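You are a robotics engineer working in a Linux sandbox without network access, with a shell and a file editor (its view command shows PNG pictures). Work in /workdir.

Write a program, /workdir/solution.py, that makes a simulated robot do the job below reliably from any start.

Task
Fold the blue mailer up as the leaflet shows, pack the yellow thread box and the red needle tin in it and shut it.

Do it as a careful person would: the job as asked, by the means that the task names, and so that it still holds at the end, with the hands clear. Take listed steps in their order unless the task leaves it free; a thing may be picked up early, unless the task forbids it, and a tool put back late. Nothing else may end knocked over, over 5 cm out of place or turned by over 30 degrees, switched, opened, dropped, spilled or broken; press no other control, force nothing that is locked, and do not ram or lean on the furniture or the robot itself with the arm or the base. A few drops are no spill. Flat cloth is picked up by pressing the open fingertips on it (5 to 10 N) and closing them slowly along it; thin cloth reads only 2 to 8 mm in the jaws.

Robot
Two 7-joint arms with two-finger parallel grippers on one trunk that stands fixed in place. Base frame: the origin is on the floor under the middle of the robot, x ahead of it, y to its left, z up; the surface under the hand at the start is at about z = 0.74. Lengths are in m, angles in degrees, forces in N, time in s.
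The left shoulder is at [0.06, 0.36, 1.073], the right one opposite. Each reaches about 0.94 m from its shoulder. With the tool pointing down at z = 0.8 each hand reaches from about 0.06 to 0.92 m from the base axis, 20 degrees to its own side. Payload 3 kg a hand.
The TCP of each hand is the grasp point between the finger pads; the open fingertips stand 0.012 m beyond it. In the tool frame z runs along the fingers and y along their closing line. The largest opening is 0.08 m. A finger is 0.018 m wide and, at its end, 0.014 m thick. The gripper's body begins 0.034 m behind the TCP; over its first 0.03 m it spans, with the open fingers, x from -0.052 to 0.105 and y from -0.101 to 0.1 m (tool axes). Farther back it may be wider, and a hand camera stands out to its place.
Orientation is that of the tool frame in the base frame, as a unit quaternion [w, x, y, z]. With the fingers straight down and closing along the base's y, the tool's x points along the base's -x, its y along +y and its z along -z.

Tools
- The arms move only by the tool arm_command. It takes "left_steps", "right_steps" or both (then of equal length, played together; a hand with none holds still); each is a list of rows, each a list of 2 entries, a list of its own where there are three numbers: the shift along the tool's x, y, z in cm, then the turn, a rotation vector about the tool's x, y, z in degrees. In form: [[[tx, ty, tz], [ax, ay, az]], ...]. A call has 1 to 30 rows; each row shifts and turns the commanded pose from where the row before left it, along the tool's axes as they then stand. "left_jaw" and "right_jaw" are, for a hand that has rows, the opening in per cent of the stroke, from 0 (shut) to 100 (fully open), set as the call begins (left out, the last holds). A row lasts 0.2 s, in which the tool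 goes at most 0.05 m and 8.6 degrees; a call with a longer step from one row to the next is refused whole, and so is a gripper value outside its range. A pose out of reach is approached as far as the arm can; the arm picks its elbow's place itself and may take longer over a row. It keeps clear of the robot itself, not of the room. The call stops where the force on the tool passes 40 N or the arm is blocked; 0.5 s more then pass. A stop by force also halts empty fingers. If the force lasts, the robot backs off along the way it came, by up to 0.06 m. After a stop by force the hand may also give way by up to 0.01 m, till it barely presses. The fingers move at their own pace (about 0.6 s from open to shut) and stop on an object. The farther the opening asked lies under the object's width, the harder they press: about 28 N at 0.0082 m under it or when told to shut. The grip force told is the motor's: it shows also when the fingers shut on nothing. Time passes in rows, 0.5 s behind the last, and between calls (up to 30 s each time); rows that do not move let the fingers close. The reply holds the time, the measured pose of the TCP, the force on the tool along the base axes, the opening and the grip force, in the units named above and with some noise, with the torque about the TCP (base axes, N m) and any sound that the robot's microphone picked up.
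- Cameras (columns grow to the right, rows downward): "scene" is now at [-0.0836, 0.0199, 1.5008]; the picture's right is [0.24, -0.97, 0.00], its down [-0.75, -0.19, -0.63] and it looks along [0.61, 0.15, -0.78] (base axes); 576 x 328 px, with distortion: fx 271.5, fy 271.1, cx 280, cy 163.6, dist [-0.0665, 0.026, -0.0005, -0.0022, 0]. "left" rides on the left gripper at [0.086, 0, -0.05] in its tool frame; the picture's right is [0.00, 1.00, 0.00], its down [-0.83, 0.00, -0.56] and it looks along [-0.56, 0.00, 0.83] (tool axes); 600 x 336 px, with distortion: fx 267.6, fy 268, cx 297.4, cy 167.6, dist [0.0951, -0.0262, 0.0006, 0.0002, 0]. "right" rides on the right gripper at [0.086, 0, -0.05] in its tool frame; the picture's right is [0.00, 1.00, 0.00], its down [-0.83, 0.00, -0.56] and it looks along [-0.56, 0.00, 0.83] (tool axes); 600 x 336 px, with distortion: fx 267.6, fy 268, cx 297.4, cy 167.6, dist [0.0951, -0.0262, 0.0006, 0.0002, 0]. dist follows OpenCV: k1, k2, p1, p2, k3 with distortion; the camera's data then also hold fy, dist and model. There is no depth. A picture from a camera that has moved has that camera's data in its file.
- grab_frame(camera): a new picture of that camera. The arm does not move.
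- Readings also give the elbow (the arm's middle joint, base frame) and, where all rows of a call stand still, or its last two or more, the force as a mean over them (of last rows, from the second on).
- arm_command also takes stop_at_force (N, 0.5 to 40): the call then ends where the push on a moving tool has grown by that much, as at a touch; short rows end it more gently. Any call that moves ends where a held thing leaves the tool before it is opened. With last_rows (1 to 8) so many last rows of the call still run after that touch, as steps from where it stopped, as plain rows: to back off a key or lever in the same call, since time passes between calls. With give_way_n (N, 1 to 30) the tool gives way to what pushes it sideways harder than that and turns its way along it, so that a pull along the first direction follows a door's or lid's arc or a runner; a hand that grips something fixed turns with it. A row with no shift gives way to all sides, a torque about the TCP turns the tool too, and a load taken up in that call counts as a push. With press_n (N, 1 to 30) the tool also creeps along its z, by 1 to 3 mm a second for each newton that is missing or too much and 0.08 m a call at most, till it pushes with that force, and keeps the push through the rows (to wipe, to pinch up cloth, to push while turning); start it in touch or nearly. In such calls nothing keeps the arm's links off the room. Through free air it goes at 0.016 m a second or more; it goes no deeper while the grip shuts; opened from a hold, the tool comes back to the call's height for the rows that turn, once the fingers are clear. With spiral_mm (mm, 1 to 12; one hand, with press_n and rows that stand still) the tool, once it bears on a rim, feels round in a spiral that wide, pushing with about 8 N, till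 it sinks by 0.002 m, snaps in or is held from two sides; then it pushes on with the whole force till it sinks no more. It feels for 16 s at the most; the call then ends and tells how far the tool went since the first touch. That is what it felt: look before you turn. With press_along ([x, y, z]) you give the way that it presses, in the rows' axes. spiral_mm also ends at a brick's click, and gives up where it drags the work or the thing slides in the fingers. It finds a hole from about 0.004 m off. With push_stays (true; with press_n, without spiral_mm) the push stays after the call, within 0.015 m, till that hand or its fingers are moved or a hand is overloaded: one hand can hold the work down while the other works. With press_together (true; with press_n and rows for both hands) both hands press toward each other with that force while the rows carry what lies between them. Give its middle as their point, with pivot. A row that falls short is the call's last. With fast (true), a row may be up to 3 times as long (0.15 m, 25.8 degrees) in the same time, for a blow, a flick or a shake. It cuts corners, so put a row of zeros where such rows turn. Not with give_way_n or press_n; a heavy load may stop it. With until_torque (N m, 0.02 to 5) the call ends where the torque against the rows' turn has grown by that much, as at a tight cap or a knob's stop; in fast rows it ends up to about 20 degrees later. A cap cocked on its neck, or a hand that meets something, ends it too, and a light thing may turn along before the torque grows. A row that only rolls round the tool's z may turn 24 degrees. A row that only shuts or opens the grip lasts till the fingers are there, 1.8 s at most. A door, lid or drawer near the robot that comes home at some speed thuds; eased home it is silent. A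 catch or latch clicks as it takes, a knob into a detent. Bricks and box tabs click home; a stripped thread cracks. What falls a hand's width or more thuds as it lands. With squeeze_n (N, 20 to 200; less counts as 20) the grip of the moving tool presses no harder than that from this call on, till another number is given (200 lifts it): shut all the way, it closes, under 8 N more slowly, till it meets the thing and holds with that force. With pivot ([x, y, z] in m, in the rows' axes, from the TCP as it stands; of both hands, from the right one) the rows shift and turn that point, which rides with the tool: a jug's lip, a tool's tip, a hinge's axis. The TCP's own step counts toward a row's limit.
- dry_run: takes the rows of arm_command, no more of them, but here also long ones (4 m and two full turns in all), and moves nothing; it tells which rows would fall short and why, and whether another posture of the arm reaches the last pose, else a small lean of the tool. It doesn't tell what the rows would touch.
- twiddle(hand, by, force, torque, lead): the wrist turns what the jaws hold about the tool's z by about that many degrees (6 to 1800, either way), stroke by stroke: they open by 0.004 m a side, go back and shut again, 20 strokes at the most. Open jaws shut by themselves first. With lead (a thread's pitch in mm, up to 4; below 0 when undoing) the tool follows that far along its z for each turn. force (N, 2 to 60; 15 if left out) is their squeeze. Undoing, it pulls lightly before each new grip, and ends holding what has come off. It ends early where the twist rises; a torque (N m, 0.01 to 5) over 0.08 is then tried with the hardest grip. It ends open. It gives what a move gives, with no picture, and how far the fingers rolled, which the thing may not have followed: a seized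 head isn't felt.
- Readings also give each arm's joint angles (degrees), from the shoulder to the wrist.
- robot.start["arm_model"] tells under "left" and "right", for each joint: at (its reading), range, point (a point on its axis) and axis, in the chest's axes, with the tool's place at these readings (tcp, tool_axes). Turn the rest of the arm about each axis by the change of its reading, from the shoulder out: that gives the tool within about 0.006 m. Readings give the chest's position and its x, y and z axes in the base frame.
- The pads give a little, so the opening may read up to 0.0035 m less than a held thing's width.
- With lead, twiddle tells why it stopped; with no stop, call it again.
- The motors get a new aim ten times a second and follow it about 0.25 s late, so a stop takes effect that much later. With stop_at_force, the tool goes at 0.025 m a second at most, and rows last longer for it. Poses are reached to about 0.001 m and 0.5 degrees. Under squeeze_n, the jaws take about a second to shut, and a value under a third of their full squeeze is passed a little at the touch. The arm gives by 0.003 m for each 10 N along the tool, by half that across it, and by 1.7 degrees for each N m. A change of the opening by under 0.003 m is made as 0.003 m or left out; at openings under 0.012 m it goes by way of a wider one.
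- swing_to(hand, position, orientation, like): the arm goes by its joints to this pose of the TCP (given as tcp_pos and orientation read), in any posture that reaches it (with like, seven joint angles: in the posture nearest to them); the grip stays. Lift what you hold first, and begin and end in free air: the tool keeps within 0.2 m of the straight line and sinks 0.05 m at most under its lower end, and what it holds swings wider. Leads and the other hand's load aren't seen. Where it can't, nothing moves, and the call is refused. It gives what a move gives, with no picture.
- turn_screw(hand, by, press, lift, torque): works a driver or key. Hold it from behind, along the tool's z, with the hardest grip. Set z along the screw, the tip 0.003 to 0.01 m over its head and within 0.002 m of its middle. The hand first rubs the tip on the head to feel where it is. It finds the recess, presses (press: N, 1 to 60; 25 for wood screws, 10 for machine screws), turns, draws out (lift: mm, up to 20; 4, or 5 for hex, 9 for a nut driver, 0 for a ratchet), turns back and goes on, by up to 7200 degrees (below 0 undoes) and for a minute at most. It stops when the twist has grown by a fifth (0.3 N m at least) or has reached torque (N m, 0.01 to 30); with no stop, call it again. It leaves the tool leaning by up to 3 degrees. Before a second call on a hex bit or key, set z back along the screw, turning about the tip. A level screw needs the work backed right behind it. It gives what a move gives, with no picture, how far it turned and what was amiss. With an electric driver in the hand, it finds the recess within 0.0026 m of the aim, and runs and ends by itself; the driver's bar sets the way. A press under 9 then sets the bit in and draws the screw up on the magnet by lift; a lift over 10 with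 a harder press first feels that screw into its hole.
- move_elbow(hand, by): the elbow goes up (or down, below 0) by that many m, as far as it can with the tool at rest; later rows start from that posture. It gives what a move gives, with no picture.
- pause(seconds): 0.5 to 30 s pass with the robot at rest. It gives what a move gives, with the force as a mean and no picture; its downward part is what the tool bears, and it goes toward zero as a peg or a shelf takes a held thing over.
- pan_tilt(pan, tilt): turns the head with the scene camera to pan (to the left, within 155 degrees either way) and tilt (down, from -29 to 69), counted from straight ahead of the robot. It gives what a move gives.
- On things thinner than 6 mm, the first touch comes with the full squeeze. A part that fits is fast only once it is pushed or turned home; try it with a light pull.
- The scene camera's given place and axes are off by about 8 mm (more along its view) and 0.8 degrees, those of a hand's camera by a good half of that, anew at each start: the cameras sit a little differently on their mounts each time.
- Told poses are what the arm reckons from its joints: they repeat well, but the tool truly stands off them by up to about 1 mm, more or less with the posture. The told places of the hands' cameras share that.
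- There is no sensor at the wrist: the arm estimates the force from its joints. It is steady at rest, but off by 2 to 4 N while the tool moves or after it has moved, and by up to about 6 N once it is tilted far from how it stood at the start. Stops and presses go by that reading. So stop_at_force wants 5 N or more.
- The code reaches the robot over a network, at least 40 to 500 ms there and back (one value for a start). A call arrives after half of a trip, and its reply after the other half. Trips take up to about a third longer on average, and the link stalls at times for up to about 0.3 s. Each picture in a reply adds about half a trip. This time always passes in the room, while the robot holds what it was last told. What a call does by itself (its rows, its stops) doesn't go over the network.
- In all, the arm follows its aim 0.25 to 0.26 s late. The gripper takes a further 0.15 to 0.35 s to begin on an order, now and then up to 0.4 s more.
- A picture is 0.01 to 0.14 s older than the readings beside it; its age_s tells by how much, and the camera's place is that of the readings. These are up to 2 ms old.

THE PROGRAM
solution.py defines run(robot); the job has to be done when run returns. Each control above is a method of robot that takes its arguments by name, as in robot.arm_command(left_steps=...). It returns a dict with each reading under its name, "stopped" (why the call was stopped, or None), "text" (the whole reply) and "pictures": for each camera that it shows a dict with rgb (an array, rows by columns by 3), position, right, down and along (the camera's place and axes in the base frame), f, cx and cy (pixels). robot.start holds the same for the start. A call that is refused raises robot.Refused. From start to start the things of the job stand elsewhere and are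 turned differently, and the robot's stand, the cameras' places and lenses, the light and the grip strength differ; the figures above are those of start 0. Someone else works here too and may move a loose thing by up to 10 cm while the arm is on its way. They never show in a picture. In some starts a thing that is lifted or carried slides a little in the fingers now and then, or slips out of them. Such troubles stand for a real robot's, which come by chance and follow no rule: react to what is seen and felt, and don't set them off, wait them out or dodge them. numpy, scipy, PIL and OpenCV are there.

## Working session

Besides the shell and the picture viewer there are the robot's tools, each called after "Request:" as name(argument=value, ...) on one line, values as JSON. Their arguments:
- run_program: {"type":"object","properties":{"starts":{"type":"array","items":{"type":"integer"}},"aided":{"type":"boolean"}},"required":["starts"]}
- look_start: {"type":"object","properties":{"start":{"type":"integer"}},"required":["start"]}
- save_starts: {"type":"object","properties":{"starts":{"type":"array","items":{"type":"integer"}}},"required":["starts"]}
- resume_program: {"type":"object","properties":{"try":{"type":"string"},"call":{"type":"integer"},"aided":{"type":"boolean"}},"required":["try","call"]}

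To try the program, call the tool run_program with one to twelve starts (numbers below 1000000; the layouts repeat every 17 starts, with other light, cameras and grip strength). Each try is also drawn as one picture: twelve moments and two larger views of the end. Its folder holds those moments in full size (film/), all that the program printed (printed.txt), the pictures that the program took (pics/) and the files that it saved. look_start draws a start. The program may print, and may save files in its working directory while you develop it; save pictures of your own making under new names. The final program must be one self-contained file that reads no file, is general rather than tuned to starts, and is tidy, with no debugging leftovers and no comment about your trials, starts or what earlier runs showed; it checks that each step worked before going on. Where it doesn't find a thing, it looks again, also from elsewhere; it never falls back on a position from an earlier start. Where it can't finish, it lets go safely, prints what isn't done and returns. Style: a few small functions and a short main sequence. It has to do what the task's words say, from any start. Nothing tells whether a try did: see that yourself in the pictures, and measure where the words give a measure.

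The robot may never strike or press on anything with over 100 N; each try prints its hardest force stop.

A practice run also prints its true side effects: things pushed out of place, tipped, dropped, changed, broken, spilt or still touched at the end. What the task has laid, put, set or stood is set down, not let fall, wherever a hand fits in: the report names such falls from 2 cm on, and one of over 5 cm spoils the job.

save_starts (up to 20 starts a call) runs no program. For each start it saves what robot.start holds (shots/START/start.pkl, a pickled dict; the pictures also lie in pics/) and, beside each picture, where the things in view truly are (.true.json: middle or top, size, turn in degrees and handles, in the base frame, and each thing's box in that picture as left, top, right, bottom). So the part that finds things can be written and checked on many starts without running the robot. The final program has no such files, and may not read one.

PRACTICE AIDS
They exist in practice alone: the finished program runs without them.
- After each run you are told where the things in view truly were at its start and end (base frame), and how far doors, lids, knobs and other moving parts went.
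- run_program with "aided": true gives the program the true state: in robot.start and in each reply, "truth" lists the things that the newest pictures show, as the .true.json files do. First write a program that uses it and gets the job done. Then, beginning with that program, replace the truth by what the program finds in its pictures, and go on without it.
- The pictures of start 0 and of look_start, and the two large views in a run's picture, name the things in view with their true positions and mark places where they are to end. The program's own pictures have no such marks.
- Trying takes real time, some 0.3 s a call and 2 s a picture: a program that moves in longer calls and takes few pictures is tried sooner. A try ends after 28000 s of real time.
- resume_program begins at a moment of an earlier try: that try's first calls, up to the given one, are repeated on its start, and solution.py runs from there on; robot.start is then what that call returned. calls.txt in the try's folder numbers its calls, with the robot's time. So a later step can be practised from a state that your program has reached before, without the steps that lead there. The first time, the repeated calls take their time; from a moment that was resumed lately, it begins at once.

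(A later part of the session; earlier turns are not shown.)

Request:
run_program(starts=[236,237,238,239,240,241,242,243,244,245,246,247], aided=false)

```text
start 236: the program ran to its end; ended at 751 s after 323 calls; force stops 0; side effects: none; picture: runs/091_start236/film.png
truly, at the start (base frame, m): blue mailer middle [0.602, -0.197, 0.741], turned 99.0 degrees; yellow thread box middle [0.534, 0.207, 0.754], turned 72.0 degrees; blue mailer inside top [0.598, -0.197, 0.743], turned 99.0 degrees; red needle tin middle [0.62, 0.183, 0.753], turned 79.0 degrees; blue mailer lid middle [0.42, -0.227, 0.741], turned to -0.0 degrees (shut 90.0, open 0.0); posting tray middle [0.577, 0.195, 0.746], turned 75.0 degrees; blue mailer back wall middle [0.51, -0.212, 0.741], turned to -0.0 degrees (shut 90.0, open 0.0); blue mailer left lid wing middle [0.437, -0.336, 0.741], turned to 0.0 degrees (shut 90.0, open 0.0); blue mailer left back ear middle [0.531, -0.332, 0.741], turned to 0.0 degrees (shut 90.0, open 0.0); blue mailer tuck flap middle [0.333, -0.241, 0.741], turned to -0.0 degrees (shut 90.0, open 0.0); blue mailer right lid wing middle [0.401, -0.118, 0.741], turned to 0.0 degrees (shut 90.0, open 0.0); blue mailer right back ear middle [0.491, -0.091, 0.741], turned to 0.0 degrees (shut 90.0, open 0.0); blue mailer left outer wall middle [0.623, -0.325, 0.741], turned to 0.0 degrees (shut 90.0, open 0.0); mailer leaflet middle [0.341, 0.179, 0.873], turned 90.0 degrees; blue mailer left wall top middle [0.629, -0.359, 0.741], turned to 0.0 degrees (shut 90.0, open 0.0); blue mailer right outer wall middle [0.581, -0.068, 0.741], turned to 0.0 degrees (shut 90.0, open 0.0)
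truly, at the end (base frame, m): blue mailer right wall top middle [0.719, -0.114, 0.805], turned to 90.3 degrees (shut 90.0, open 0.0); blue mailer right lid wing middle [0.711, -0.114, 0.779], turned to 90.8 degrees (shut 90.0, open 0.0); blue mailer right outer wall middle [0.723, -0.114, 0.773], turned to 89.6 degrees (shut 90.0, open 0.0); blue mailer right inner wall middle [0.716, -0.114, 0.773], turned to 89.0 degrees (shut 90.0, open 0.0); blue mailer lid middle [0.624, -0.112, 0.802], turned to 91.4 degrees (shut 90.0, open 0.0); blue mailer front wall middle [0.623, -0.175, 0.773], turned to 89.4 degrees (shut 90.0, open 0.0); blue mailer tuck flap middle [0.623, -0.172, 0.772], turned to 88.1 degrees (shut 90.0, open 0.0); blue mailer back wall middle [0.625, -0.052, 0.773], turned to 90.8 degrees (shut 90.0, open 0.0); blue mailer left wall top middle [0.529, -0.112, 0.805], turned to 88.3 degrees (shut 90.0, open 0.0); blue mailer left inner wall middle [0.533, -0.112, 0.774], turned to 91.1 degrees (shut 90.0, open 0.0); blue mailer left outer wall middle [0.526, -0.112, 0.773], turned to 89.6 degrees (shut 90.0, open 0.0); posting tray middle [0.577, 0.195, 0.746], turned 75.0 degrees; mailer leaflet middle [0.341, 0.179, 0.873], turned 90.0 degrees
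truly, parts that move: blue mailer lid turns from 90 (shut) to 0 (open) degrees: -0 at the start, -0.9 to 91.5 on the way, 91.4 at the end; blue mailer back wall turns from 90 (shut) to 0 (open) degrees: -0 at the start, -0 to 137.3 on the way, 90.8 at the end; blue mailer left lid wing turns from 90 (shut) to 0 (open) degrees: 0 at the start, 0 to 158.8 on the way, 90.1 at the end; blue mailer left back ear turns from 90 (shut) to 0 (open) degrees: 0 at the start, -0.2 to 148.6 on the way, 89.6 at the end; blue mailer tuck flap turns from 90 (shut) to 0 (open) degrees: -0 at the start, -0 to 121.3 on the way, 88.1 at the end; blue mailer right lid wing turns from 90 (shut) to 0 (open) degrees: 0 at the start, 0 to 159.7 on the way, 90.8 at the end; blue mailer right back ear turns from 90 (shut) to 0 (open) degrees: 0 at the start, -0.9 to 149.6 on the way, 89.6 at the end; blue mailer left outer wall turns from 90 (shut) to 0 (open) degrees: 0 at the start, -2.2 to 90.4 on the way, 89.6 at the end
The mailer is folded, packed and shut.

start 237: the program ran to its end; ended at 874 s after 409 calls; force stops 0; side effects: none; picture: runs/091_start237/film.png
truly, at the start (base frame, m): blue mailer middle [0.606, -0.151, 0.741], turned 73.0 degrees; yellow thread box middle [0.571, 0.314, 0.754], turned -7.0 degrees; blue mailer inside top [0.602, -0.15, 0.743], turned 73.0 degrees; red needle tin middle [0.565, 0.225, 0.753], turned 0.0 degrees; posting tray middle [0.568, 0.27, 0.746], turned -4.0 degrees; mailer leaflet middle [0.321, 0.228, 0.873], turned 91.0 degrees; blue mailer right inner wall middle [0.663, 0.039, 0.741], turned to 0.0 degrees (shut 90.0, open 0.0); blue mailer right wall top middle [0.653, 0.007, 0.741], turned to 0.0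 degrees (shut 90.0, open 0.0); blue mailer left outer wall middle [0.569, -0.276, 0.741], turned to 0.0 degrees (shut 90.0, open 0.0); blue mailer right back ear middle [0.553, -0.008, 0.741], turned to 0.0 degrees (shut 90.0, open 0.0); blue mailer left wall top middle [0.559, -0.309, 0.741], turned to 0.0 degrees (shut 90.0, open 0.0); blue mailer left back ear middle [0.483, -0.242, 0.741], turned to 0.0 degrees (shut 90.0, open 0.0); blue mailer left inner wall middle [0.549, -0.342, 0.741], turned to 0.0 degrees (shut 90.0, open 0.0); blue mailer right lid wing middle [0.46, 0.008, 0.741], turned to 0.0 degrees (shut 90.0, open 0.0); blue mailer right outer wall middle [0.643, -0.027, 0.741], turned to 0.0 degrees (shut 90.0, open 0.0); blue mailer left front ear middle [0.659, -0.295, 0.741], turned to -0.0 degrees (shut 90.0, open 0.0)
truly, at the end (base frame, m): blue mailer right wall top middle [0.698, -0.116, 0.805], turned to 88.8 degrees (shut 90.0, open 0.0); blue mailer lid middle [0.603, -0.114, 0.802], turned to 91.2 degrees (shut 90.0, open 0.0); blue mailer right lid wing middle [0.69, -0.116, 0.779], turned to 90.0 degrees (shut 90.0, open 0.0); blue mailer right inner wall middle [0.695, -0.116, 0.774], turned to 90.6 degrees (shut 90.0, open 0.0); blue mailer right outer wall middle [0.702, -0.116, 0.773], turned to 89.6 degrees (shut 90.0, open 0.0); blue mailer front wall middle [0.602, -0.176, 0.773], turned to 89.4 degrees (shut 90.0, open 0.0); blue mailer tuck flap middle [0.602, -0.173, 0.772], turned to 88.4 degrees (shut 90.0, open 0.0); blue mailer left wall top middle [0.508, -0.113, 0.805], turned to 89.1 degrees (shut 90.0, open 0.0); blue mailer back wall middle [0.604, -0.054, 0.773], turned to 91.0 degrees (shut 90.0, open 0.0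); blue mailer left inner wall middle [0.512, -0.113, 0.774], turned to 90.3 degrees (shut 90.0, open 0.0); blue mailer left outer wall middle [0.505, -0.113, 0.773], turned to 89.6 degrees (shut 90.0, open 0.0); posting tray middle [0.568, 0.27, 0.746], turned -4.0 degrees; mailer leaflet middle [0.321, 0.229, 0.873], turned 91.0 degrees
truly, parts that move: blue mailer right inner wall turns from 90 (shut) to 0 (open) degrees: 0 at the start, 0 to 105.7 on the way, 90.6 at the end; blue mailer right wall top turns from 90 (shut) to 0 (open) degrees: 0 at the start, -0.2 to 99.6 on the way, 88.8 at the end; blue mailer left outer wall turns from 90 (shut) to 0 (open) degrees: 0 at the start, -2.8 to 90.4 on the way, 89.6 at the end; blue mailer right back ear turns from 90 (shut) to 0 (open) degrees: 0 at the start, 0 to 150.7 on the way, 89.6 at the end; blue mailer left wall top turns from 90 (shut) to 0 (open) degrees: 0 at the start, 0 to 97.6 on the way, 89.1 at the end; blue mailer left back ear turns from 90 (shut) to 0 (open) degrees: 0 at the start, -0.4 to 153.6 on the way, 89.6 at the end; blue mailer left inner wall turns from 90 (shut) to 0 (open) degrees: 0 at the start, 0 to 112 on the way, 90.3 at the end; blue mailer right lid wing turns from 90 (shut) to 0 (open) degrees: 0 at the start, 0 to 158.8 on the way, 90 at the end
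shut_lid: the lid does not stay shut.
shut_lid: the lid does not stay shut.
shut_lid: the lid does not stay shut.
shut_lid: the lid does not stay shut.
Not done: shutting the lid

start 238: the program ran to its end; ended at 730 s after 321 calls; force stops 0; side effects: none; picture: runs/091_start238/film.png
truly, at the start (base frame, m): blue mailer middle [0.584, -0.115, 0.741], turned 123.0 degrees; yellow thread box middle [0.546, 0.38, 0.754], turned 68.0 degrees; blue mailer inside top [0.581, -0.117, 0.743], turned 123.0 degrees; red needle tin middle [0.631, 0.351, 0.753], turned 75.0 degrees; mailer leaflet middle [0.344, 0.28, 0.873], turned 90.0 degrees; posting tray middle [0.588, 0.365, 0.746], turned 71.0 degrees; blue mailer left outer wall middle [0.656, -0.224, 0.741], turned to 0.0 degrees (shut 90.0, open 0.0); blue mailer left wall top middle [0.675, -0.253, 0.741], turned to 0.0 degrees (shut 90.0, open 0.0); blue mailer left inner wall middle [0.694, -0.281, 0.741], turned to 0.0 degrees (shut 90.0, open 0.0); blue mailer left back ear middle [0.575, -0.268, 0.741], turned to 0.0 degrees (shut 90.0, open 0.0); blue mailer left front ear middle [0.728, -0.167, 0.741], turned to -0.0 degrees (shut 90.0, open 0.0); blue mailer back wall middle [0.506, -0.167, 0.741], turned to -0.0 degrees (shut 90.0, open 0.0); blue mailer left lid wing middle [0.49, -0.309, 0.741], turned to 0.0 degrees (shut 90.0, open 0.0); blue mailer front wall middle [0.661, -0.064, 0.741], turned to 0.0 degrees (shut 90.0, open 0.0); blue mailer lid middle [0.43, -0.217, 0.741], turned to -0.0 degrees (shut 90.0, open 0.0); blue mailer right inner wall middle [0.474, 0.051, 0.741], turned to 0.0 degrees (shut 90.0, open 0.0)
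truly, at the end (base frame, m): blue mailer right wall top middle [0.72, -0.11, 0.805], turned to 88.6 degrees (shut 90.0, open 0.0); blue mailer right lid wing middle [0.712, -0.109, 0.779], turned to 90.2 degrees (shut 90.0, open 0.0); blue mailer right outer wall middle [0.724, -0.111, 0.773], turned to 89.6 degrees (shut 90.0, open 0.0); blue mailer right inner wall middle [0.716, -0.11, 0.774], turned to 90.7 degrees (shut 90.0, open 0.0); blue mailer lid middle [0.625, -0.106, 0.802], turned to 91.3 degrees (shut 90.0, open 0.0); blue mailer front wall middle [0.623, -0.168, 0.773], turned to 89.4 degrees (shut 90.0, open 0.0); blue mailer tuck flap middle [0.623, -0.165, 0.772], turned to 88.3 degrees (shut 90.0, open 0.0); blue mailer back wall middle [0.628, -0.045, 0.773], turned to 90.9 degrees (shut 90.0, open 0.0); blue mailer left wall top middle [0.53, -0.103, 0.805], turned to 88.0 degrees (shut 90.0, open 0.0); blue mailer left inner wall middle [0.534, -0.103, 0.774], turned to 91.4 degrees (shut 90.0, open 0.0); blue mailer left outer wall middle [0.527, -0.102, 0.773], turned to 89.6 degrees (shut 90.0, open 0.0); posting tray middle [0.588, 0.365, 0.746], turned 71.0 degrees; mailer leaflet middle [0.344, 0.28, 0.873], turned 90.0 degrees
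truly, parts that move: blue mailer left outer wall turns from 90 (shut) to 0 (open) degrees: 0 at the start, -2.5 to 90.4 on the way, 89.6 at the end; blue mailer left wall top turns from 90 (shut) to 0 (open) degrees: 0 at the start, 0 to 98.9 on the way, 88 at the end; blue mailer left inner wall turns from 90 (shut) to 0 (open) degrees: 0 at the start, 0 to 112.2 on the way, 91.4 at the end; blue mailer left back ear turns from 90 (shut) to 0 (open) degrees: 0 at the start, -0.3 to 150.8 on the way, 89.5 at the end; blue mailer left front ear turns from 90 (shut) to 0 (open) degrees: -0 at the start, -19.4 to 154 on the way, 89.5 at the end; blue mailer back wall turns from 90 (shut) to 0 (open) degrees: -0 at the start, -0 to 137.7 on the way, 90.9 at the end; blue mailer left lid wing turns from 90 (shut) to 0 (open) degrees: 0 at the start, -0.1 to 156.2 on the way, 89.2 at the end; blue mailer front wall turns from 90 (shut) to 0 (open) degrees: 0 at the start, -18.7 to 144.8 on the way, 89.4 at the end
The mailer is folded, packed and shut.

start 239: the program ran to its end; ended at 722 s after 336 calls; force stops 0; side effects: none; picture: runs/091_start239/film.png
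truly, at the start (base frame, m): blue mailer middle [0.684, -0.203, 0.741], turned 72.0 degrees; yellow thread box middle [0.634, 0.242, 0.754], turned -104.0 degrees; blue mailer inside top [0.68, -0.202, 0.743], turned 72.0 degrees; red needle tin middle [0.546, 0.259, 0.753], turned -97.0 degrees; mailer leaflet middle [0.33, 0.18, 0.873], turned 91.0 degrees; blue mailer back wall middle [0.595, -0.174, 0.741], turned to -0.0 degrees (shut 90.0, open 0.0); blue mailer lid middle [0.508, -0.146, 0.741], turned to -0.0 degrees (shut 90.0, open 0.0); posting tray middle [0.59, 0.25, 0.746], turned -101.0 degrees; blue mailer left lid wing middle [0.474, -0.251, 0.741], turned to 0.0 degrees (shut 90.0, open 0.0); blue mailer left back ear middle [0.559, -0.291, 0.741], turned to 0.0 degrees (shut 90.0, open 0.0); blue mailer tuck flap middle [0.425, -0.119, 0.741], turned to -0.0 degrees (shut 90.0, open 0.0); blue mailer right lid wing middle [0.542, -0.041, 0.741], turned to 0.0 degrees (shut 90.0, open 0.0); blue mailer left outer wall middle [0.644, -0.326, 0.741], turned to 0.0 degrees (shut 90.0, open 0.0); blue mailer right back ear middle [0.634, -0.058, 0.741], turned to 0.0 degrees (shut 90.0, open 0.0); blue mailer left wall top middle [0.633, -0.36, 0.741], turned to 0.0 degrees (shut 90.0, open 0.0); blue mailer left inner wall middle [0.623, -0.392, 0.741], turned to 0.0 degrees (shut 90.0, open 0.0)
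truly, at the end (base frame, m): blue mailer right wall top middle [0.703, -0.114, 0.804], turned to 90.5 degrees (shut 90.0, open 0.0); blue mailer right front ear middle [0.701, -0.148, 0.772], turned to 89.5 degrees (shut 90.0, open 0.0); blue mailer right lid wing middle [0.694, -0.113, 0.779], turned to 89.9 degrees (shut 90.0, open 0.0); blue mailer right outer wall middle [0.706, -0.114, 0.773], turned to 89.6 degrees (shut 90.0, open 0.0); blue mailer right inner wall middle [0.699, -0.114, 0.773], turned to 88.9 degrees (shut 90.0, open 0.0); blue mailer lid middle [0.607, -0.111, 0.802], turned to 91.4 degrees (shut 90.0, open 0.0); blue mailer front wall middle [0.606, -0.173, 0.773], turned to 89.4 degrees (shut 90.0, open 0.0); blue mailer tuck flap middle [0.606, -0.17, 0.772], turned to 88.2 degrees (shut 90.0, open 0.0); blue mailer back wall middle [0.609, -0.05, 0.773], turned to 90.8 degrees (shut 90.0, open 0.0); blue mailer left wall top middle [0.512, -0.109, 0.805], turned to 87.9 degrees (shut 90.0, open 0.0); blue mailer left inner wall middle [0.516, -0.109, 0.774], turned to 91.4 degrees (shut 90.0, open 0.0); blue mailer left outer wall middle [0.509, -0.108, 0.773], turned to 89.6 degrees (shut 90.0, open 0.0); posting tray middle [0.59, 0.25, 0.746], turned -101.0 degrees; mailer leaflet middle [0.33, 0.18, 0.873], turned 91.0 degrees
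truly, parts that move: blue mailer back wall turns from 90 (shut) to 0 (open) degrees: -0 at the start, -0 to 137.9 on the way, 90.8 at the end; blue mailer lid turns from 90 (shut) to 0 (open) degrees: -0 at the start, -3.3 to 91.4 on the way, 91.4 at the end; blue mailer left lid wing turns from 90 (shut) to 0 (open) degrees: 0 at the start, 0 to 155.8 on the way, 89.1 at the end; blue mailer left back ear turns from 90 (shut) to 0 (open) degrees: 0 at the start, -0.3 to 152.5 on the way, 89.6 at the end; blue mailer tuck flap turns from 90 (shut) to 0 (open) degrees: -0 at the start, -0 to 122.6 on the way, 88.2 at the end; blue mailer right lid wing turns from 90 (shut) to 0 (open) degrees: 0 at the start, 0 to 158.4 on the way, 89.9 at the end; blue mailer left outer wall turns from 90 (shut) to 0 (open) degrees: 0 at the start, -2.9 to 90.4 on the way, 89.6 at the end; blue mailer right back ear turns from 90 (shut) to 0 (open) degrees: 0 at the start, 0 to 140.7 on the way, 89.6 at the end
The mailer is folded, packed and shut.

start 240: the program ran to its end; ended at 670 s after 340 calls; force stops 0; side effects: none; picture: runs/091_start240/film.png
truly, at the start (base frame, m): blue mailer middle [0.65, -0.157, 0.741], turned 117.0 degrees; yellow thread box middle [0.629, 0.291, 0.754], turned -67.0 degrees; blue mailer inside top [0.646, -0.159, 0.743], turned 117.0 degrees; red needle tin middle [0.548, 0.252, 0.753], turned -60.0 degrees; posting tray middle [0.589, 0.272, 0.746], turned -64.0 degrees; mailer leaflet middle [0.339, 0.238, 0.873], turned 92.0 degrees; blue mailer left back ear middle [0.625, -0.308, 0.741], turned to 0.0 degrees (shut 90.0, open 0.0); blue mailer left outer wall middle [0.71, -0.272, 0.741], turned to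 0.0 degrees (shut 90.0, open 0.0); blue mailer left wall top middle [0.726, -0.303, 0.741], turned to 0.0 degrees (shut 90.0, open 0.0); blue mailer back wall middle [0.567, -0.2, 0.741], turned to -0.0 degrees (shut 90.0, open 0.0); blue mailer left lid wing middle [0.536, -0.34, 0.741], turned to 0.0 degrees (shut 90.0, open 0.0); blue mailer right inner wall middle [0.558, 0.02, 0.741], turned to 0.0 degrees (shut 90.0, open 0.0); blue mailer left inner wall middle [0.741, -0.334, 0.741], turned to 0.0 degrees (shut 90.0, open 0.0); blue mailer lid middle [0.486, -0.242, 0.741], turned to -0.0 degrees (shut 90.0, open 0.0); blue mailer left front ear middle [0.788, -0.223, 0.741], turned to -0.0 degrees (shut 90.0, open 0.0); blue mailer right wall top middle [0.574, -0.011, 0.741], turned to 0.0 degrees (shut 90.0, open 0.0)
truly, at the end (base frame, m): blue mailer right wall top middle [0.717, -0.111, 0.805], turned to 89.7 degrees (shut 90.0, open 0.0); blue mailer right lid wing middle [0.709, -0.11, 0.779], turned to 89.1 degrees (shut 90.0, open 0.0); blue mailer right outer wall middle [0.72, -0.111, 0.773], turned to 89.6 degrees (shut 90.0, open 0.0); blue mailer right inner wall middle [0.713, -0.111, 0.774], turned to 89.6 degrees (shut 90.0, open 0.0); blue mailer lid middle [0.622, -0.111, 0.802], turned to 91.3 degrees (shut 90.0, open 0.0); blue mailer front wall middle [0.622, -0.173, 0.773], turned to 89.4 degrees (shut 90.0, open 0.0); blue mailer tuck flap middle [0.622, -0.17, 0.772], turned to 88.3 degrees (shut 90.0, open 0.0); blue mailer back wall middle [0.622, -0.05, 0.773], turned to 90.9 degrees (shut 90.0, open 0.0); blue mailer left wall top middle [0.526, -0.111, 0.805], turned to 88.1 degrees (shut 90.0, open 0.0); blue mailer left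 inner wall middle [0.53, -0.111, 0.774], turned to 91.2 degrees (shut 90.0, open 0.0); blue mailer left outer wall middle [0.523, -0.111, 0.773], turned to 89.6 degrees (shut 90.0, open 0.0); posting tray middle [0.589, 0.272, 0.746], turned -64.0 degrees; mailer leaflet middle [0.339, 0.238, 0.873], turned 92.0 degrees
truly, parts that move: blue mailer left back ear turns from 90 (shut) to 0 (open) degrees: 0 at the start, -0.2 to 148.6 on the way, 89.5 at the end; blue mailer left outer wall turns from 90 (shut) to 0 (open) degrees: 0 at the start, -2.5 to 90.4 on the way, 89.6 at the end; blue mailer left wall top turns from 90 (shut) to 0 (open) degrees: 0 at the start, 0 to 94.2 on the way, 88.1 at the end; blue mailer back wall turns from 90 (shut) to 0 (open) degrees: -0 at the start, -0 to 137.5 on the way, 90.9 at the end; blue mailer left lid wing turns from 90 (shut) to 0 (open) degrees: 0 at the start, 0 to 157.9 on the way, 89.4 at the end; blue mailer right inner wall turns from 90 (shut) to 0 (open) degrees: 0 at the start, 0 to 103.4 on the way, 89.6 at the end; blue mailer left inner wall turns from 90 (shut) to 0 (open) degrees: 0 at the start, 0 to 110.6 on the way, 91.2 at the end; blue mailer lid turns from 90 (shut) to 0 (open) degrees: -0 at the start, -2.5 to 91.4 on the way, 91.3 at the end
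The mailer is folded, packed and shut.

start 241: the program ran to its end; ended at 661 s after 322 calls; force stops 0; side effects: none; picture: runs/091_start241/film.png
truly, at the start (base frame, m): blue mailer middle [0.666, -0.219, 0.741], turned 86.0 degrees; yellow thread box middle [0.617, 0.304, 0.754], turned 0.0 degrees; blue mailer inside top [0.662, -0.219, 0.743], turned 86.0 degrees; red needle tin middle [0.621, 0.214, 0.753], turned 7.0 degrees; blue mailer back wall middle [0.573, -0.212, 0.741], turned to -0.0 degrees (shut 90.0, open 0.0); blue mailer left back ear middle [0.566, -0.335, 0.741], turned to 0.0 degrees (shut 90.0, open 0.0); blue mailer left outer wall middle [0.657, -0.349, 0.741], turned to 0.0 degrees (shut 90.0, open 0.0); posting tray middle [0.619, 0.259, 0.746], turned 3.0 degrees; blue mailer left wall top middle [0.655, -0.383, 0.741], turned to 0.0 degrees (shut 90.0, open 0.0); blue mailer front wall middle [0.759, -0.225, 0.741], turned to 0.0 degrees (shut 90.0, open 0.0); blue mailer lid middle [0.482, -0.206, 0.741], turned to -0.0 degrees (shut 90.0, open 0.0); mailer leaflet middle [0.383, 0.193, 0.873], turned 90.0 degrees; blue mailer left lid wing middle [0.473, -0.316, 0.741], turned to 0.0 degrees (shut 90.0, open 0.0); blue mailer left front ear middle [0.749, -0.347, 0.741], turned to -0.0 degrees (shut 90.0, open 0.0); blue mailer left inner wall middle [0.652, -0.418, 0.741], turned to 0.0 degrees (shut 90.0, open 0.0); blue mailer right back ear middle [0.583, -0.09, 0.741], turned to 0.0 degrees (shut 90.0, open 0.0)
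truly, at the end (base frame, m): blue mailer right wall top middle [0.759, -0.11, 0.805], turned to 87.2 degrees (shut 90.0, open 0.0); blue mailer right front ear middle [0.759, -0.144, 0.772], turned to 89.5 degrees (shut 90.0, open 0.0); blue mailer right lid wing middle [0.752, -0.11, 0.779], turned to 89.1 degrees (shut 90.0, open 0.0); blue mailer right inner wall middle [0.756, -0.11, 0.774], turned to 92.1 degrees (shut 90.0, open 0.0); blue mailer right outer wall middle [0.763, -0.11, 0.773], turned to 89.6 degrees (shut 90.0, open 0.0); blue mailer lid middle [0.664, -0.109, 0.802], turned to 91.2 degrees (shut 90.0, open 0.0); blue mailer front wall middle [0.664, -0.171, 0.773], turned to 89.3 degrees (shut 90.0, open 0.0); blue mailer tuck flap middle [0.664, -0.168, 0.772], turned to 88.4 degrees (shut 90.0, open 0.0); blue mailer back wall middle [0.665, -0.048, 0.773], turned to 91.0 degrees (shut 90.0, open 0.0); blue mailer left wall top middle [0.569, -0.108, 0.805], turned to 88.7 degrees (shut 90.0, open 0.0); blue mailer left inner wall middle [0.573, -0.108, 0.774], turned to 90.7 degrees (shut 90.0, open 0.0); blue mailer left outer wall middle [0.566, -0.108, 0.773], turned to 89.6 degrees (shut 90.0, open 0.0); posting tray middle [0.619, 0.258, 0.746], turned 3.0 degrees; mailer leaflet middle [0.383, 0.193, 0.873], turned 90.0 degrees
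truly, parts that move: blue mailer back wall turns from 90 (shut) to 0 (open) degrees: -0 at the start, -0 to 137.9 on the way, 91 at the end; blue mailer left back ear turns from 90 (shut) to 0 (open) degrees: 0 at the start, -0.4 to 154.6 on the way, 89.6 at the end; blue mailer left outer wall turns from 90 (shut) to 0 (open) degrees: 0 at the start, -2.8 to 90.4 on the way, 89.6 at the end; blue mailer left wall top turns from 90 (shut) to 0 (open) degrees: 0 at the start, 0 to 90 on the way, 88.7 at the end; blue mailer front wall turns from 90 (shut) to 0 (open) degrees: 0 at the start, -19 to 144.7 on the way, 89.3 at the end; blue mailer lid turns from 90 (shut) to 0 (open) degrees: -0 at the start, -2.3 to 91.2 on the way, 91.2 at the end; blue mailer left lid wing turns from 90 (shut) to 0 (open) degrees: 0 at the start, -0.1 to 157.2 on the way, 89.8 at the end; blue mailer left front ear turns from 90 (shut) to 0 (open) degrees: -0 at the start, -19.2 to 152.2 on the way, 89.5 at the end
The mailer is folded, packed and shut.

start 242: the program ran to its end; ended at 648 s after 326 calls; force stops 0; side effects: none; picture: runs/091_start242/film.png
truly, at the start (base frame, m): blue mailer middle [0.637, -0.314, 0.741], turned 69.0 degrees; yellow thread box middle [0.665, 0.167, 0.754], turned -112.0 degrees; blue mailer inside top [0.633, -0.313, 0.743], turned 69.0 degrees; red needle tin middle [0.58, 0.196, 0.753], turned -105.0 degrees; blue mailer back wall middle [0.55, -0.28, 0.741], turned to -0.0 degrees (shut 90.0, open 0.0); blue mailer left back ear middle [0.507, -0.395, 0.741], turned to 0.0 degrees (shut 90.0, open 0.0); blue mailer lid middle [0.465, -0.247, 0.741], turned to -0.0 degrees (shut 90.0, open 0.0); blue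 mailer left lid wing middle [0.424, -0.349, 0.741], turned to 0.0 degrees (shut 90.0, open 0.0); blue mailer left outer wall middle [0.589, -0.435, 0.741], turned to 0.0 degrees (shut 90.0, open 0.0); blue mailer tuck flap middle [0.384, -0.215, 0.741], turned to -0.0 degrees (shut 90.0, open 0.0); blue mailer left wall top middle [0.577, -0.468, 0.741], turned to 0.0 degrees (shut 90.0, open 0.0); blue mailer right lid wing middle [0.505, -0.144, 0.741], turned to 0.0 degrees (shut 90.0, open 0.0); blue mailer right back ear middle [0.596, -0.167, 0.741], turned to 0.0 degrees (shut 90.0, open 0.0); posting tray middle [0.622, 0.182, 0.746], turned -109.0 degrees; blue mailer left inner wall middle [0.564, -0.5, 0.741], turned to 0.0 degrees (shut 90.0, open 0.0); blue mailer right outer wall middle [0.685, -0.193, 0.741], turned to 0.0 degrees (shut 90.0, open 0.0)
truly, at the end (base frame, m): blue mailer right wall top middle [0.743, -0.166, 0.805], turned to 89.5 degrees (shut 90.0, open 0.0); blue mailer right front ear middle [0.742, -0.2, 0.772], turned to 89.5 degrees (shut 90.0, open 0.0); blue mailer right lid wing middle [0.735, -0.165, 0.779], turned to 90.1 degrees (shut 90.0, open 0.0); blue mailer right outer wall middle [0.746, -0.166, 0.773], turned to 89.6 degrees (shut 90.0, open 0.0); blue mailer right inner wall middle [0.739, -0.166, 0.774], turned to 89.9 degrees (shut 90.0, open 0.0); blue mailer lid middle [0.648, -0.163, 0.802], turned to 91.5 degrees (shut 90.0, open 0.0); blue mailer front wall middle [0.646, -0.226, 0.773], turned to 89.4 degrees (shut 90.0, open 0.0); blue mailer tuck flap middle [0.647, -0.223, 0.772], turned to 88.1 degrees (shut 90.0, open 0.0); blue mailer back wall middle [0.649, -0.103, 0.773], turned to 90.7 degrees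 (shut 90.0, open 0.0); blue mailer left wall top middle [0.553, -0.162, 0.805], turned to 87.5 degrees (shut 90.0, open 0.0); blue mailer left lid wing middle [0.561, -0.161, 0.779], turned to 89.8 degrees (shut 90.0, open 0.0); blue mailer left inner wall middle [0.556, -0.162, 0.774], turned to 91.8 degrees (shut 90.0, open 0.0); blue mailer left outer wall middle [0.549, -0.162, 0.773], turned to 89.6 degrees (shut 90.0, open 0.0); posting tray middle [0.622, 0.182, 0.746], turned -109.0 degrees; mailer leaflet middle [0.372, 0.085, 0.873], turned 90.0 degrees
truly, parts that move: blue mailer back wall turns from 90 (shut) to 0 (open) degrees: -0 at the start, -0 to 137.3 on the way, 90.7 at the end; blue mailer left back ear turns from 90 (shut) to 0 (open) degrees: 0 at the start, -0.2 to 150.6 on the way, 89.6 at the end; blue mailer lid turns from 90 (shut) to 0 (open) degrees: -0 at the start, -3.4 to 91.5 on the way, 91.5 at the end; blue mailer left lid wing turns from 90 (shut) to 0 (open) degrees: 0 at the start, 0 to 158.4 on the way, 89.8 at the end; blue mailer left outer wall turns from 90 (shut) to 0 (open) degrees: 0 at the start, -2.2 to 90.4 on the way, 89.6 at the end; blue mailer tuck flap turns from 90 (shut) to 0 (open) degrees: -0 at the start, -0 to 122.4 on the way, 88.1 at the end; blue mailer left wall top turns from 90 (shut) to 0 (open) degrees: 0 at the start, 0 to 95.9 on the way, 87.5 at the end; blue mailer right lid wing turns from 90 (shut) to 0 (open) degrees: 0 at the start, 0 to 158.9 on the way, 90.1 at the end
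The mailer is folded, packed and shut.

start 243: the program ran to its end; ended at 692 s after 339 calls; force stops 0; side effects: none; picture: runs/091_start243/film.png
truly, at the start (base frame, m): blue mailer middle [0.69, -0.123, 0.741], turned 72.0 degrees; yellow thread box middle [0.657, 0.392, 0.754], turned -53.0 degrees; blue mailer inside top [0.686, -0.121, 0.743], turned 72.0 degrees; red needle tin middle [0.588, 0.334, 0.753], turned -46.0 degrees; blue mailer left back ear middle [0.565, -0.211, 0.741], turned to 0.0 degrees (shut 90.0, open 0.0); blue mailer left outer wall middle [0.65, -0.246, 0.741], turned to 0.0 degrees (shut 90.0, open 0.0); blue mailer back wall middle [0.602, -0.094, 0.741], turned to -0.0 degrees (shut 90.0, open 0.0); blue mailer left wall top middle [0.639, -0.28, 0.741], turned to 0.0 degrees (shut 90.0, open 0.0); blue mailer left lid wing middle [0.48, -0.171, 0.741], turned to 0.0 degrees (shut 90.0, open 0.0); blue mailer left inner wall middle [0.629, -0.312, 0.741], turned to 0.0 degrees (shut 90.0, open 0.0); blue mailer lid middle [0.515, -0.066, 0.741], turned to -0.0 degrees (shut 90.0, open 0.0); posting tray middle [0.623, 0.363, 0.746], turned -50.0 degrees; blue mailer left front ear middle [0.74, -0.267, 0.741], turned to -0.0 degrees (shut 90.0, open 0.0); blue mailer front wall middle [0.778, -0.151, 0.741], turned to 0.0 degrees (shut 90.0, open 0.0); mailer leaflet middle [0.373, 0.285, 0.873], turned 92.0 degrees; blue mailer right back ear middle [0.641, 0.022, 0.741], turned to 0.0 degrees (shut 90.0, open 0.0)
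truly, at the end (base frame, m): blue mailer right wall top middle [0.747, -0.12, 0.805], turned to 88.0 degrees (shut 90.0, open 0.0); blue mailer right lid wing middle [0.739, -0.119, 0.779], turned to 89.2 degrees (shut 90.0, open 0.0); blue mailer right inner wall middle [0.743, -0.12, 0.774], turned to 91.3 degrees (shut 90.0, open 0.0); blue mailer right outer wall middle [0.75, -0.12, 0.773], turned to 89.6 degrees (shut 90.0, open 0.0); blue mailer lid middle [0.652, -0.117, 0.802], turned to 91.3 degrees (shut 90.0, open 0.0); blue mailer front wall middle [0.651, -0.18, 0.773], turned to 89.4 degrees (shut 90.0, open 0.0); blue mailer tuck flap middle [0.651, -0.177, 0.772], turned to 88.3 degrees (shut 90.0, open 0.0); blue mailer back wall middle [0.653, -0.057, 0.773], turned to 90.9 degrees (shut 90.0, open 0.0); blue mailer left wall top middle [0.557, -0.116, 0.805], turned to 88.4 degrees (shut 90.0, open 0.0); blue mailer left inner wall middle [0.561, -0.116, 0.774], turned to 91.0 degrees (shut 90.0, open 0.0); blue mailer left outer wall middle [0.553, -0.116, 0.773], turned to 89.6 degrees (shut 90.0, open 0.0); posting tray middle [0.623, 0.363, 0.746], turned -50.0 degrees; mailer leaflet middle [0.373, 0.285, 0.873], turned 92.0 degrees
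truly, parts that move: blue mailer left back ear turns from 90 (shut) to 0 (open) degrees: 0 at the start, -0.3 to 153.5 on the way, 89.6 at the end; blue mailer left outer wall turns from 90 (shut) to 0 (open) degrees: 0 at the start, -2.4 to 90.4 on the way, 89.6 at the end; blue mailer back wall turns from 90 (shut) to 0 (open) degrees: -0 at the start, -0 to 137.6 on the way, 90.9 at the end; blue mailer left wall top turns from 90 (shut) to 0 (open) degrees: 0 at the start, 0 to 94 on the way, 88.4 at the end; blue mailer left lid wing turns from 90 (shut) to 0 (open) degrees: 0 at the start, -0.1 to 155.3 on the way, 89.1 at the end; blue mailer left inner wall turns from 90 (shut) to 0 (open) degrees: 0 at the start, 0 to 111.9 on the way, 91 at the end; blue mailer lid turns from 90 (shut) to 0 (open) degrees: -0 at the start, -3 to 91.3 on the way, 91.3 at the end; blue mailer left front ear turns from 90 (shut) to 0 (open) degrees: -0 at the start, -20.3 to 142.9 on the way, 89.5 at the end
The mailer is folded, packed and shut.

start 244: the program ran to its end; ended at 679 s after 335 calls; force stops 0; side effects: none; picture: runs/091_start244/film.png
truly, at the start (base frame, m): blue mailer middle [0.63, -0.211, 0.741], turned 91.0 degrees; yellow thread box middle [0.549, 0.314, 0.754], turned 0.0 degrees; blue mailer inside top [0.626, -0.211, 0.743], turned 91.0 degrees; red needle tin middle [0.554, 0.224, 0.753], turned 7.0 degrees; posting tray middle [0.552, 0.269, 0.746], turned 3.0 degrees; blue mailer left back ear middle [0.54, -0.335, 0.741], turned to 0.0 degrees (shut 90.0, open 0.0); blue mailer left outer wall middle [0.632, -0.341, 0.741], turned to 0.0 degrees (shut 90.0, open 0.0); blue mailer left wall top middle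 [0.633, -0.376, 0.741], turned to 0.0 degrees (shut 90.0, open 0.0); blue mailer left inner wall middle [0.633, -0.41, 0.741], turned to 0.0 degrees (shut 90.0, open 0.0); mailer leaflet middle [0.322, 0.185, 0.873], turned 90.0 degrees; blue mailer back wall middle [0.537, -0.212, 0.741], turned to -0.0 degrees (shut 90.0, open 0.0); blue mailer left lid wing middle [0.446, -0.324, 0.741], turned to 0.0 degrees (shut 90.0, open 0.0); blue mailer left front ear middle [0.724, -0.332, 0.741], turned to -0.0 degrees (shut 90.0, open 0.0); blue mailer lid middle [0.446, -0.214, 0.741], turned to -0.0 degrees (shut 90.0, open 0.0); blue mailer front wall middle [0.723, -0.209, 0.741], turned to 0.0 degrees (shut 90.0, open 0.0); blue mailer right inner wall middle [0.627, -0.012, 0.741], turned to 0.0 degrees (shut 90.0, open 0.0)
truly, at the end (base frame, m): blue mailer right wall top middle [0.698, -0.108, 0.805], turned to 89.2 degrees (shut 90.0, open 0.0); blue mailer right lid wing middle [0.69, -0.108, 0.779], turned to 89.4 degrees (shut 90.0, open 0.0); blue mailer right outer wall middle [0.701, -0.108, 0.773], turned to 89.6 degrees (shut 90.0, open 0.0); blue mailer right inner wall middle [0.694, -0.108, 0.774], turned to 90.2 degrees (shut 90.0, open 0.0); blue mailer lid middle [0.603, -0.106, 0.802], turned to 91.4 degrees (shut 90.0, open 0.0); blue mailer front wall middle [0.602, -0.169, 0.773], turned to 89.4 degrees (shut 90.0, open 0.0); blue mailer tuck flap middle [0.602, -0.166, 0.772], turned to 88.1 degrees (shut 90.0, open 0.0); blue mailer back wall middle [0.604, -0.046, 0.773], turned to 90.8 degrees (shut 90.0, open 0.0); blue mailer left wall top middle [0.508, -0.106, 0.805], turned to 87.9 degrees (shut 90.0, open 0.0); blue mailer left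 inner wall middle [0.511, -0.106, 0.774], turned to 91.5 degrees (shut 90.0, open 0.0); blue mailer left outer wall middle [0.504, -0.106, 0.773], turned to 89.6 degrees (shut 90.0, open 0.0); posting tray middle [0.552, 0.269, 0.746], turned 3.0 degrees; mailer leaflet middle [0.322, 0.185, 0.873], turned 90.0 degrees
truly, parts that move: blue mailer left back ear turns from 90 (shut) to 0 (open) degrees: 0 at the start, -0.2 to 154.8 on the way, 89.6 at the end; blue mailer left outer wall turns from 90 (shut) to 0 (open) degrees: 0 at the start, -2.8 to 90.4 on the way, 89.6 at the end; blue mailer left wall top turns from 90 (shut) to 0 (open) degrees: 0 at the start, 0 to 98.1 on the way, 87.9 at the end; blue mailer left inner wall turns from 90 (shut) to 0 (open) degrees: 0 at the start, 0 to 111.4 on the way, 91.5 at the end; blue mailer back wall turns from 90 (shut) to 0 (open) degrees: -0 at the start, -0 to 137.8 on the way, 90.8 at the end; blue mailer left lid wing turns from 90 (shut) to 0 (open) degrees: 0 at the start, 0 to 160 on the way, 90.8 at the end; blue mailer left front ear turns from 90 (shut) to 0 (open) degrees: -0 at the start, -19.1 to 151.2 on the way, 89.5 at the end; blue mailer lid turns from 90 (shut) to 0 (open) degrees: -0 at the start, -3.3 to 91.5 on the way, 91.4 at the end
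The mailer is folded, packed and shut.

start 245: the program ran to its end; ended at 710 s after 339 calls; force stops 0; side effects: none; picture: runs/091_start245/film.png
truly, at the start (base frame, m): blue mailer middle [0.628, -0.319, 0.741], turned 103.0 degrees; yellow thread box middle [0.629, 0.098, 0.754], turned -96.0 degrees; blue mailer inside top [0.624, -0.32, 0.743], turned 103.0 degrees; red needle tin middle [0.539, 0.103, 0.753], turned -89.0 degrees; mailer leaflet middle [0.322, 0.085, 0.873], turned 90.0 degrees; blue mailer back wall middle [0.537, -0.341, 0.741], turned to -0.0 degrees (shut 90.0, open 0.0); blue mailer lid middle [0.449, -0.362, 0.741], turned to -0.0 degrees (shut 90.0, open 0.0); posting tray middle [0.584, 0.1, 0.746], turned -93.0 degrees; blue mailer right lid wing middle [0.422, -0.255, 0.741], turned to 0.0 degrees (shut 90.0, open 0.0); blue mailer right back ear middle [0.511, -0.222, 0.741], turned to 0.0 degrees (shut 90.0, open 0.0); blue mailer left lid wing middle [0.473, -0.47, 0.741], turned to 0.0 degrees (shut 90.0, open 0.0); blue mailer left back ear middle [0.567, -0.46, 0.741], turned to 0.0 degrees (shut 90.0, open 0.0); blue mailer tuck flap middle [0.363, -0.382, 0.741], turned to -0.0 degrees (shut 90.0, open 0.0); blue mailer right outer wall middle [0.598, -0.193, 0.741], turned to 0.0 degrees (shut 90.0, open 0.0); blue mailer right wall top middle [0.59, -0.159, 0.741], turned to 0.0 degrees (shut 90.0, open 0.0); blue mailer left outer wall middle [0.658, -0.446, 0.741], turned to 0.0 degrees (shut 90.0, open 0.0)
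truly, at the end (base frame, m): blue mailer right wall top middle [0.697, -0.17, 0.805], turned to 89.6 degrees (shut 90.0, open 0.0); blue mailer right front ear middle [0.696, -0.205, 0.772], turned to 89.5 degrees (shut 90.0, open 0.0); blue mailer right lid wing middle [0.689, -0.17, 0.779], turned to 89.1 degrees (shut 90.0, open 0.0); blue mailer right outer wall middle [0.7, -0.17, 0.773], turned to 89.6 degrees (shut 90.0, open 0.0); blue mailer right inner wall middle [0.693, -0.17, 0.774], turned to 89.7 degrees (shut 90.0, open 0.0); blue mailer lid middle [0.602, -0.169, 0.802], turned to 91.3 degrees (shut 90.0, open 0.0); blue mailer front wall middle [0.601, -0.231, 0.773], turned to 89.4 degrees (shut 90.0, open 0.0); blue mailer tuck flap middle [0.601, -0.228, 0.772], turned to 88.3 degrees (shut 90.0, open 0.0); blue mailer back wall middle [0.602, -0.108, 0.773], turned to 90.9 degrees (shut 90.0, open 0.0); blue mailer left wall top middle [0.506, -0.168, 0.805], turned to 87.8 degrees (shut 90.0, open 0.0); blue mailer left lid wing middle [0.514, -0.168, 0.779], turned to 89.6 degrees (shut 90.0, open 0.0); blue mailer left inner wall middle [0.51, -0.168, 0.774], turned to 91.6 degrees (shut 90.0, open 0.0); blue mailer left outer wall middle [0.503, -0.168, 0.773], turned to 89.6 degrees (shut 90.0, open 0.0); posting tray middle [0.584, 0.1, 0.746], turned -93.0 degrees; mailer leaflet middle [0.322, 0.085, 0.873], turned 90.0 degrees
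truly, parts that move: blue mailer back wall turns from 90 (shut) to 0 (open) degrees: -0 at the start, -0 to 137.6 on the way, 90.9 at the end; blue mailer lid turns from 90 (shut) to 0 (open) degrees: -0 at the start, -3.4 to 91.3 on the way, 91.3 at the end; blue mailer right lid wing turns from 90 (shut) to 0 (open) degrees: 0 at the start, 0 to 155.8 on the way, 89.1 at the end; blue mailer right back ear turns from 90 (shut) to 0 (open) degrees: 0 at the start, 0 to 151.4 on the way, 89.6 at the end; blue mailer left lid wing turns from 90 (shut) to 0 (open) degrees: 0 at the start, 0 to 158 on the way, 89.6 at the end; blue mailer left back ear turns from 90 (shut) to 0 (open) degrees: 0 at the start, -0.3 to 153.5 on the way, 89.5 at the end; blue mailer tuck flap turns from 90 (shut) to 0 (open) degrees: -0 at the start, -0.8 to 119.9 on the way, 88.3 at the end; blue mailer right outer wall turns from 90 (shut) to 0 (open) degrees: 0 at the start, -1.8 to 90.4 on the way, 89.6 at the end
The mailer is folded, packed and shut.

start 246: the program ran to its end; ended at 640 s after 324 calls; force stops 0; side effects: none; picture: runs/091_start246/film.png
truly, at the start (base frame, m): blue mailer middle [0.589, -0.159, 0.741], turned 85.0 degrees; yellow thread box middle [0.545, 0.286, 0.754], turned 113.0 degrees; blue mailer inside top [0.585, -0.159, 0.743], turned 85.0 degrees; red needle tin middle [0.626, 0.325, 0.753], turned 120.0 degrees; blue mailer front wall middle [0.681, -0.166, 0.741], turned to 0.0 degrees (shut 90.0, open 0.0); blue mailer left front ear middle [0.67, -0.288, 0.741], turned to -0.0 degrees (shut 90.0, open 0.0); blue mailer left outer wall middle [0.578, -0.289, 0.741], turned to 0.0 degrees (shut 90.0, open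 0.0); blue mailer left wall top middle [0.576, -0.323, 0.741], turned to 0.0 degrees (shut 90.0, open 0.0); blue mailer back wall middle [0.496, -0.152, 0.741], turned to -0.0 degrees (shut 90.0, open 0.0); blue mailer left inner wall middle [0.573, -0.358, 0.741], turned to 0.0 degrees (shut 90.0, open 0.0); blue mailer left back ear middle [0.488, -0.274, 0.741], turned to 0.0 degrees (shut 90.0, open 0.0); blue mailer right front ear middle [0.69, -0.044, 0.741], turned to -0.0 degrees (shut 90.0, open 0.0); blue mailer right outer wall middle [0.599, -0.029, 0.741], turned to 0.0 degrees (shut 90.0, open 0.0); blue mailer right wall top middle [0.602, 0.005, 0.741], turned to 0.0 degrees (shut 90.0, open 0.0); blue mailer right back ear middle [0.507, -0.03, 0.741], turned to 0.0 degrees (shut 90.0, open 0.0); mailer leaflet middle [0.328, 0.241, 0.873], turned 93.0 degrees
truly, at the end (base frame, m): blue mailer right wall top middle [0.7, -0.114, 0.805], turned to 90.1 degrees (shut 90.0, open 0.0); blue mailer right front ear middle [0.699, -0.149, 0.772], turned to 89.5 degrees (shut 90.0, open 0.0); blue mailer right lid wing middle [0.692, -0.114, 0.779], turned to 89.1 degrees (shut 90.0, open 0.0); blue mailer right outer wall middle [0.703, -0.114, 0.773], turned to 89.6 degrees (shut 90.0, open 0.0); blue mailer right inner wall middle [0.696, -0.114, 0.773], turned to 89.3 degrees (shut 90.0, open 0.0); blue mailer lid middle [0.605, -0.112, 0.802], turned to 91.2 degrees (shut 90.0, open 0.0); blue mailer front wall middle [0.603, -0.174, 0.773], turned to 89.3 degrees (shut 90.0, open 0.0); blue mailer tuck flap middle [0.603, -0.171, 0.772], turned to 88.4 degrees (shut 90.0, open 0.0); blue mailer back wall middle [0.606, -0.052, 0.773], turned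 to 91.0 degrees (shut 90.0, open 0.0); blue mailer left wall top middle [0.509, -0.111, 0.805], turned to 89.0 degrees (shut 90.0, open 0.0); blue mailer left inner wall middle [0.513, -0.111, 0.774], turned to 90.4 degrees (shut 90.0, open 0.0); blue mailer left outer wall middle [0.506, -0.111, 0.773], turned to 89.6 degrees (shut 90.0, open 0.0); posting tray middle [0.586, 0.305, 0.746], turned 116.0 degrees; mailer leaflet middle [0.328, 0.241, 0.873], turned 93.0 degrees
truly, parts that move: blue mailer front wall turns from 90 (shut) to 0 (open) degrees: 0 at the start, -17.9 to 145.2 on the way, 89.3 at the end; blue mailer left front ear turns from 90 (shut) to 0 (open) degrees: -0 at the start, -20.4 to 145.7 on the way, 89.5 at the end; blue mailer left outer wall turns from 90 (shut) to 0 (open) degrees: 0 at the start, -2.6 to 90.4 on the way, 89.6 at the end; blue mailer left wall top turns from 90 (shut) to 0 (open) degrees: 0 at the start, 0 to 97.7 on the way, 89 at the end; blue mailer back wall turns from 90 (shut) to 0 (open) degrees: -0 at the start, -0 to 137.7 on the way, 91 at the end; blue mailer left inner wall turns from 90 (shut) to 0 (open) degrees: 0 at the start, 0 to 110.4 on the way, 90.4 at the end; blue mailer left back ear turns from 90 (shut) to 0 (open) degrees: 0 at the start, -0.2 to 148.8 on the way, 89.5 at the end; blue mailer right front ear turns from 90 (shut) to 0 (open) degrees: -0 at the start, -20.4 to 147.9 on the way, 89.5 at the end
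The mailer is folded, packed and shut.

start 247: the program ran to its end; ended at 682 s after 335 calls; force stops 0; side effects: none; picture: runs/091_start247/film.png
truly, at the start (base frame, m): blue mailer middle [0.64, -0.213, 0.741], turned 101.0 degrees; yellow thread box middle [0.616, 0.226, 0.754], turned -144.0 degrees; blue mailer inside top [0.636, -0.214, 0.743], turned 101.0 degrees; red needle tin middle [0.559, 0.296, 0.753], turned -137.0 degrees; mailer leaflet middle [0.322, 0.185, 0.873], turned 90.0 degrees; posting tray middle [0.587, 0.261, 0.746], turned -141.0 degrees; blue mailer lid middle [0.459, -0.248, 0.741], turned to -0.0 degrees (shut 90.0, open 0.0); blue mailer left lid wing middle [0.479, -0.356, 0.741], turned to 0.0 degrees (shut 90.0, open 0.0); blue mailer back wall middle [0.548, -0.231, 0.741], turned to -0.0 degrees (shut 90.0, open 0.0); blue mailer tuck flap middle [0.373, -0.264, 0.741], turned to -0.0 degrees (shut 90.0, open 0.0); blue mailer left back ear middle [0.573, -0.351, 0.741], turned to 0.0 degrees (shut 90.0, open 0.0); blue mailer right lid wing middle [0.437, -0.14, 0.741], turned to 0.0 degrees (shut 90.0, open 0.0); blue mailer right back ear middle [0.527, -0.11, 0.741], turned to 0.0 degrees (shut 90.0, open 0.0); blue mailer right inner wall middle [0.602, -0.017, 0.741], turned to 0.0 degrees (shut 90.0, open 0.0); blue mailer left outer wall middle [0.665, -0.341, 0.741], turned to 0.0 degrees (shut 90.0, open 0.0); blue mailer left wall top middle [0.671, -0.375, 0.741], turned to 0.0 degrees (shut 90.0, open 0.0)
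truly, at the end (base frame, m): blue mailer right wall top middle [0.695, -0.116, 0.805], turned to 89.4 degrees (shut 90.0, open 0.0); blue mailer right lid wing middle [0.686, -0.115, 0.779], turned to 91.1 degrees (shut 90.0, open 0.0); blue mailer right outer wall middle [0.698, -0.116, 0.773], turned to 89.6 degrees (shut 90.0, open 0.0); blue mailer right inner wall middle [0.691, -0.116, 0.774], turned to 90.0 degrees (shut 90.0, open 0.0); blue mailer lid middle [0.6, -0.114, 0.802], turned to 91.5 degrees (shut 90.0, open 0.0); blue mailer front wall middle [0.599, -0.176, 0.773], turned to 89.7 degrees (shut 90.0, open 0.0); blue mailer tuck flap middle [0.599, -0.173, 0.772], turned to 88.1 degrees (shut 90.0, open 0.0); blue mailer back wall middle [0.601, -0.054, 0.773], turned to 90.7 degrees (shut 90.0, open 0.0); blue mailer left wall top middle [0.505, -0.113, 0.805], turned to 88.3 degrees (shut 90.0, open 0.0); blue mailer left inner wall middle [0.508, -0.113, 0.774], turned to 91.0 degrees (shut 90.0, open 0.0); blue mailer left outer wall middle [0.501, -0.113, 0.773], turned to 89.6 degrees (shut 90.0, open 0.0); posting tray middle [0.588, 0.261, 0.746], turned -141.0 degrees; mailer leaflet middle [0.322, 0.185, 0.873], turned 90.0 degrees
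truly, parts that move: blue mailer lid turns from 90 (shut) to 0 (open) degrees: -0 at the start, -3.2 to 91.5 on the way, 91.5 at the end; blue mailer left lid wing turns from 90 (shut) to 0 (open) degrees: 0 at the start, -0.1 to 158.7 on the way, 90.1 at the end; blue mailer back wall turns from 90 (shut) to 0 (open) degrees: -0 at the start, -0 to 137.7 on the way, 90.7 at the end; blue mailer tuck flap turns from 90 (shut) to 0 (open) degrees: -0 at the start, -1.1 to 121.7 on the way, 88.1 at the end; blue mailer left back ear turns from 90 (shut) to 0 (open) degrees: 0 at the start, -0.3 to 156.3 on the way, 89.6 at the end; blue mailer right lid wing turns from 90 (shut) to 0 (open) degrees: 0 at the start, 0 to 160.7 on the way, 91.1 at the end; blue mailer right back ear turns from 90 (shut) to 0 (open) degrees: 0 at the start, 0 to 145.7 on the way, 89.6 at the end; blue mailer right inner wall turns from 90 (shut) to 0 (open) degrees: 0 at the start, 0 to 102.9 on the way, 90 at the end
The mailer is folded, packed and shut.
```

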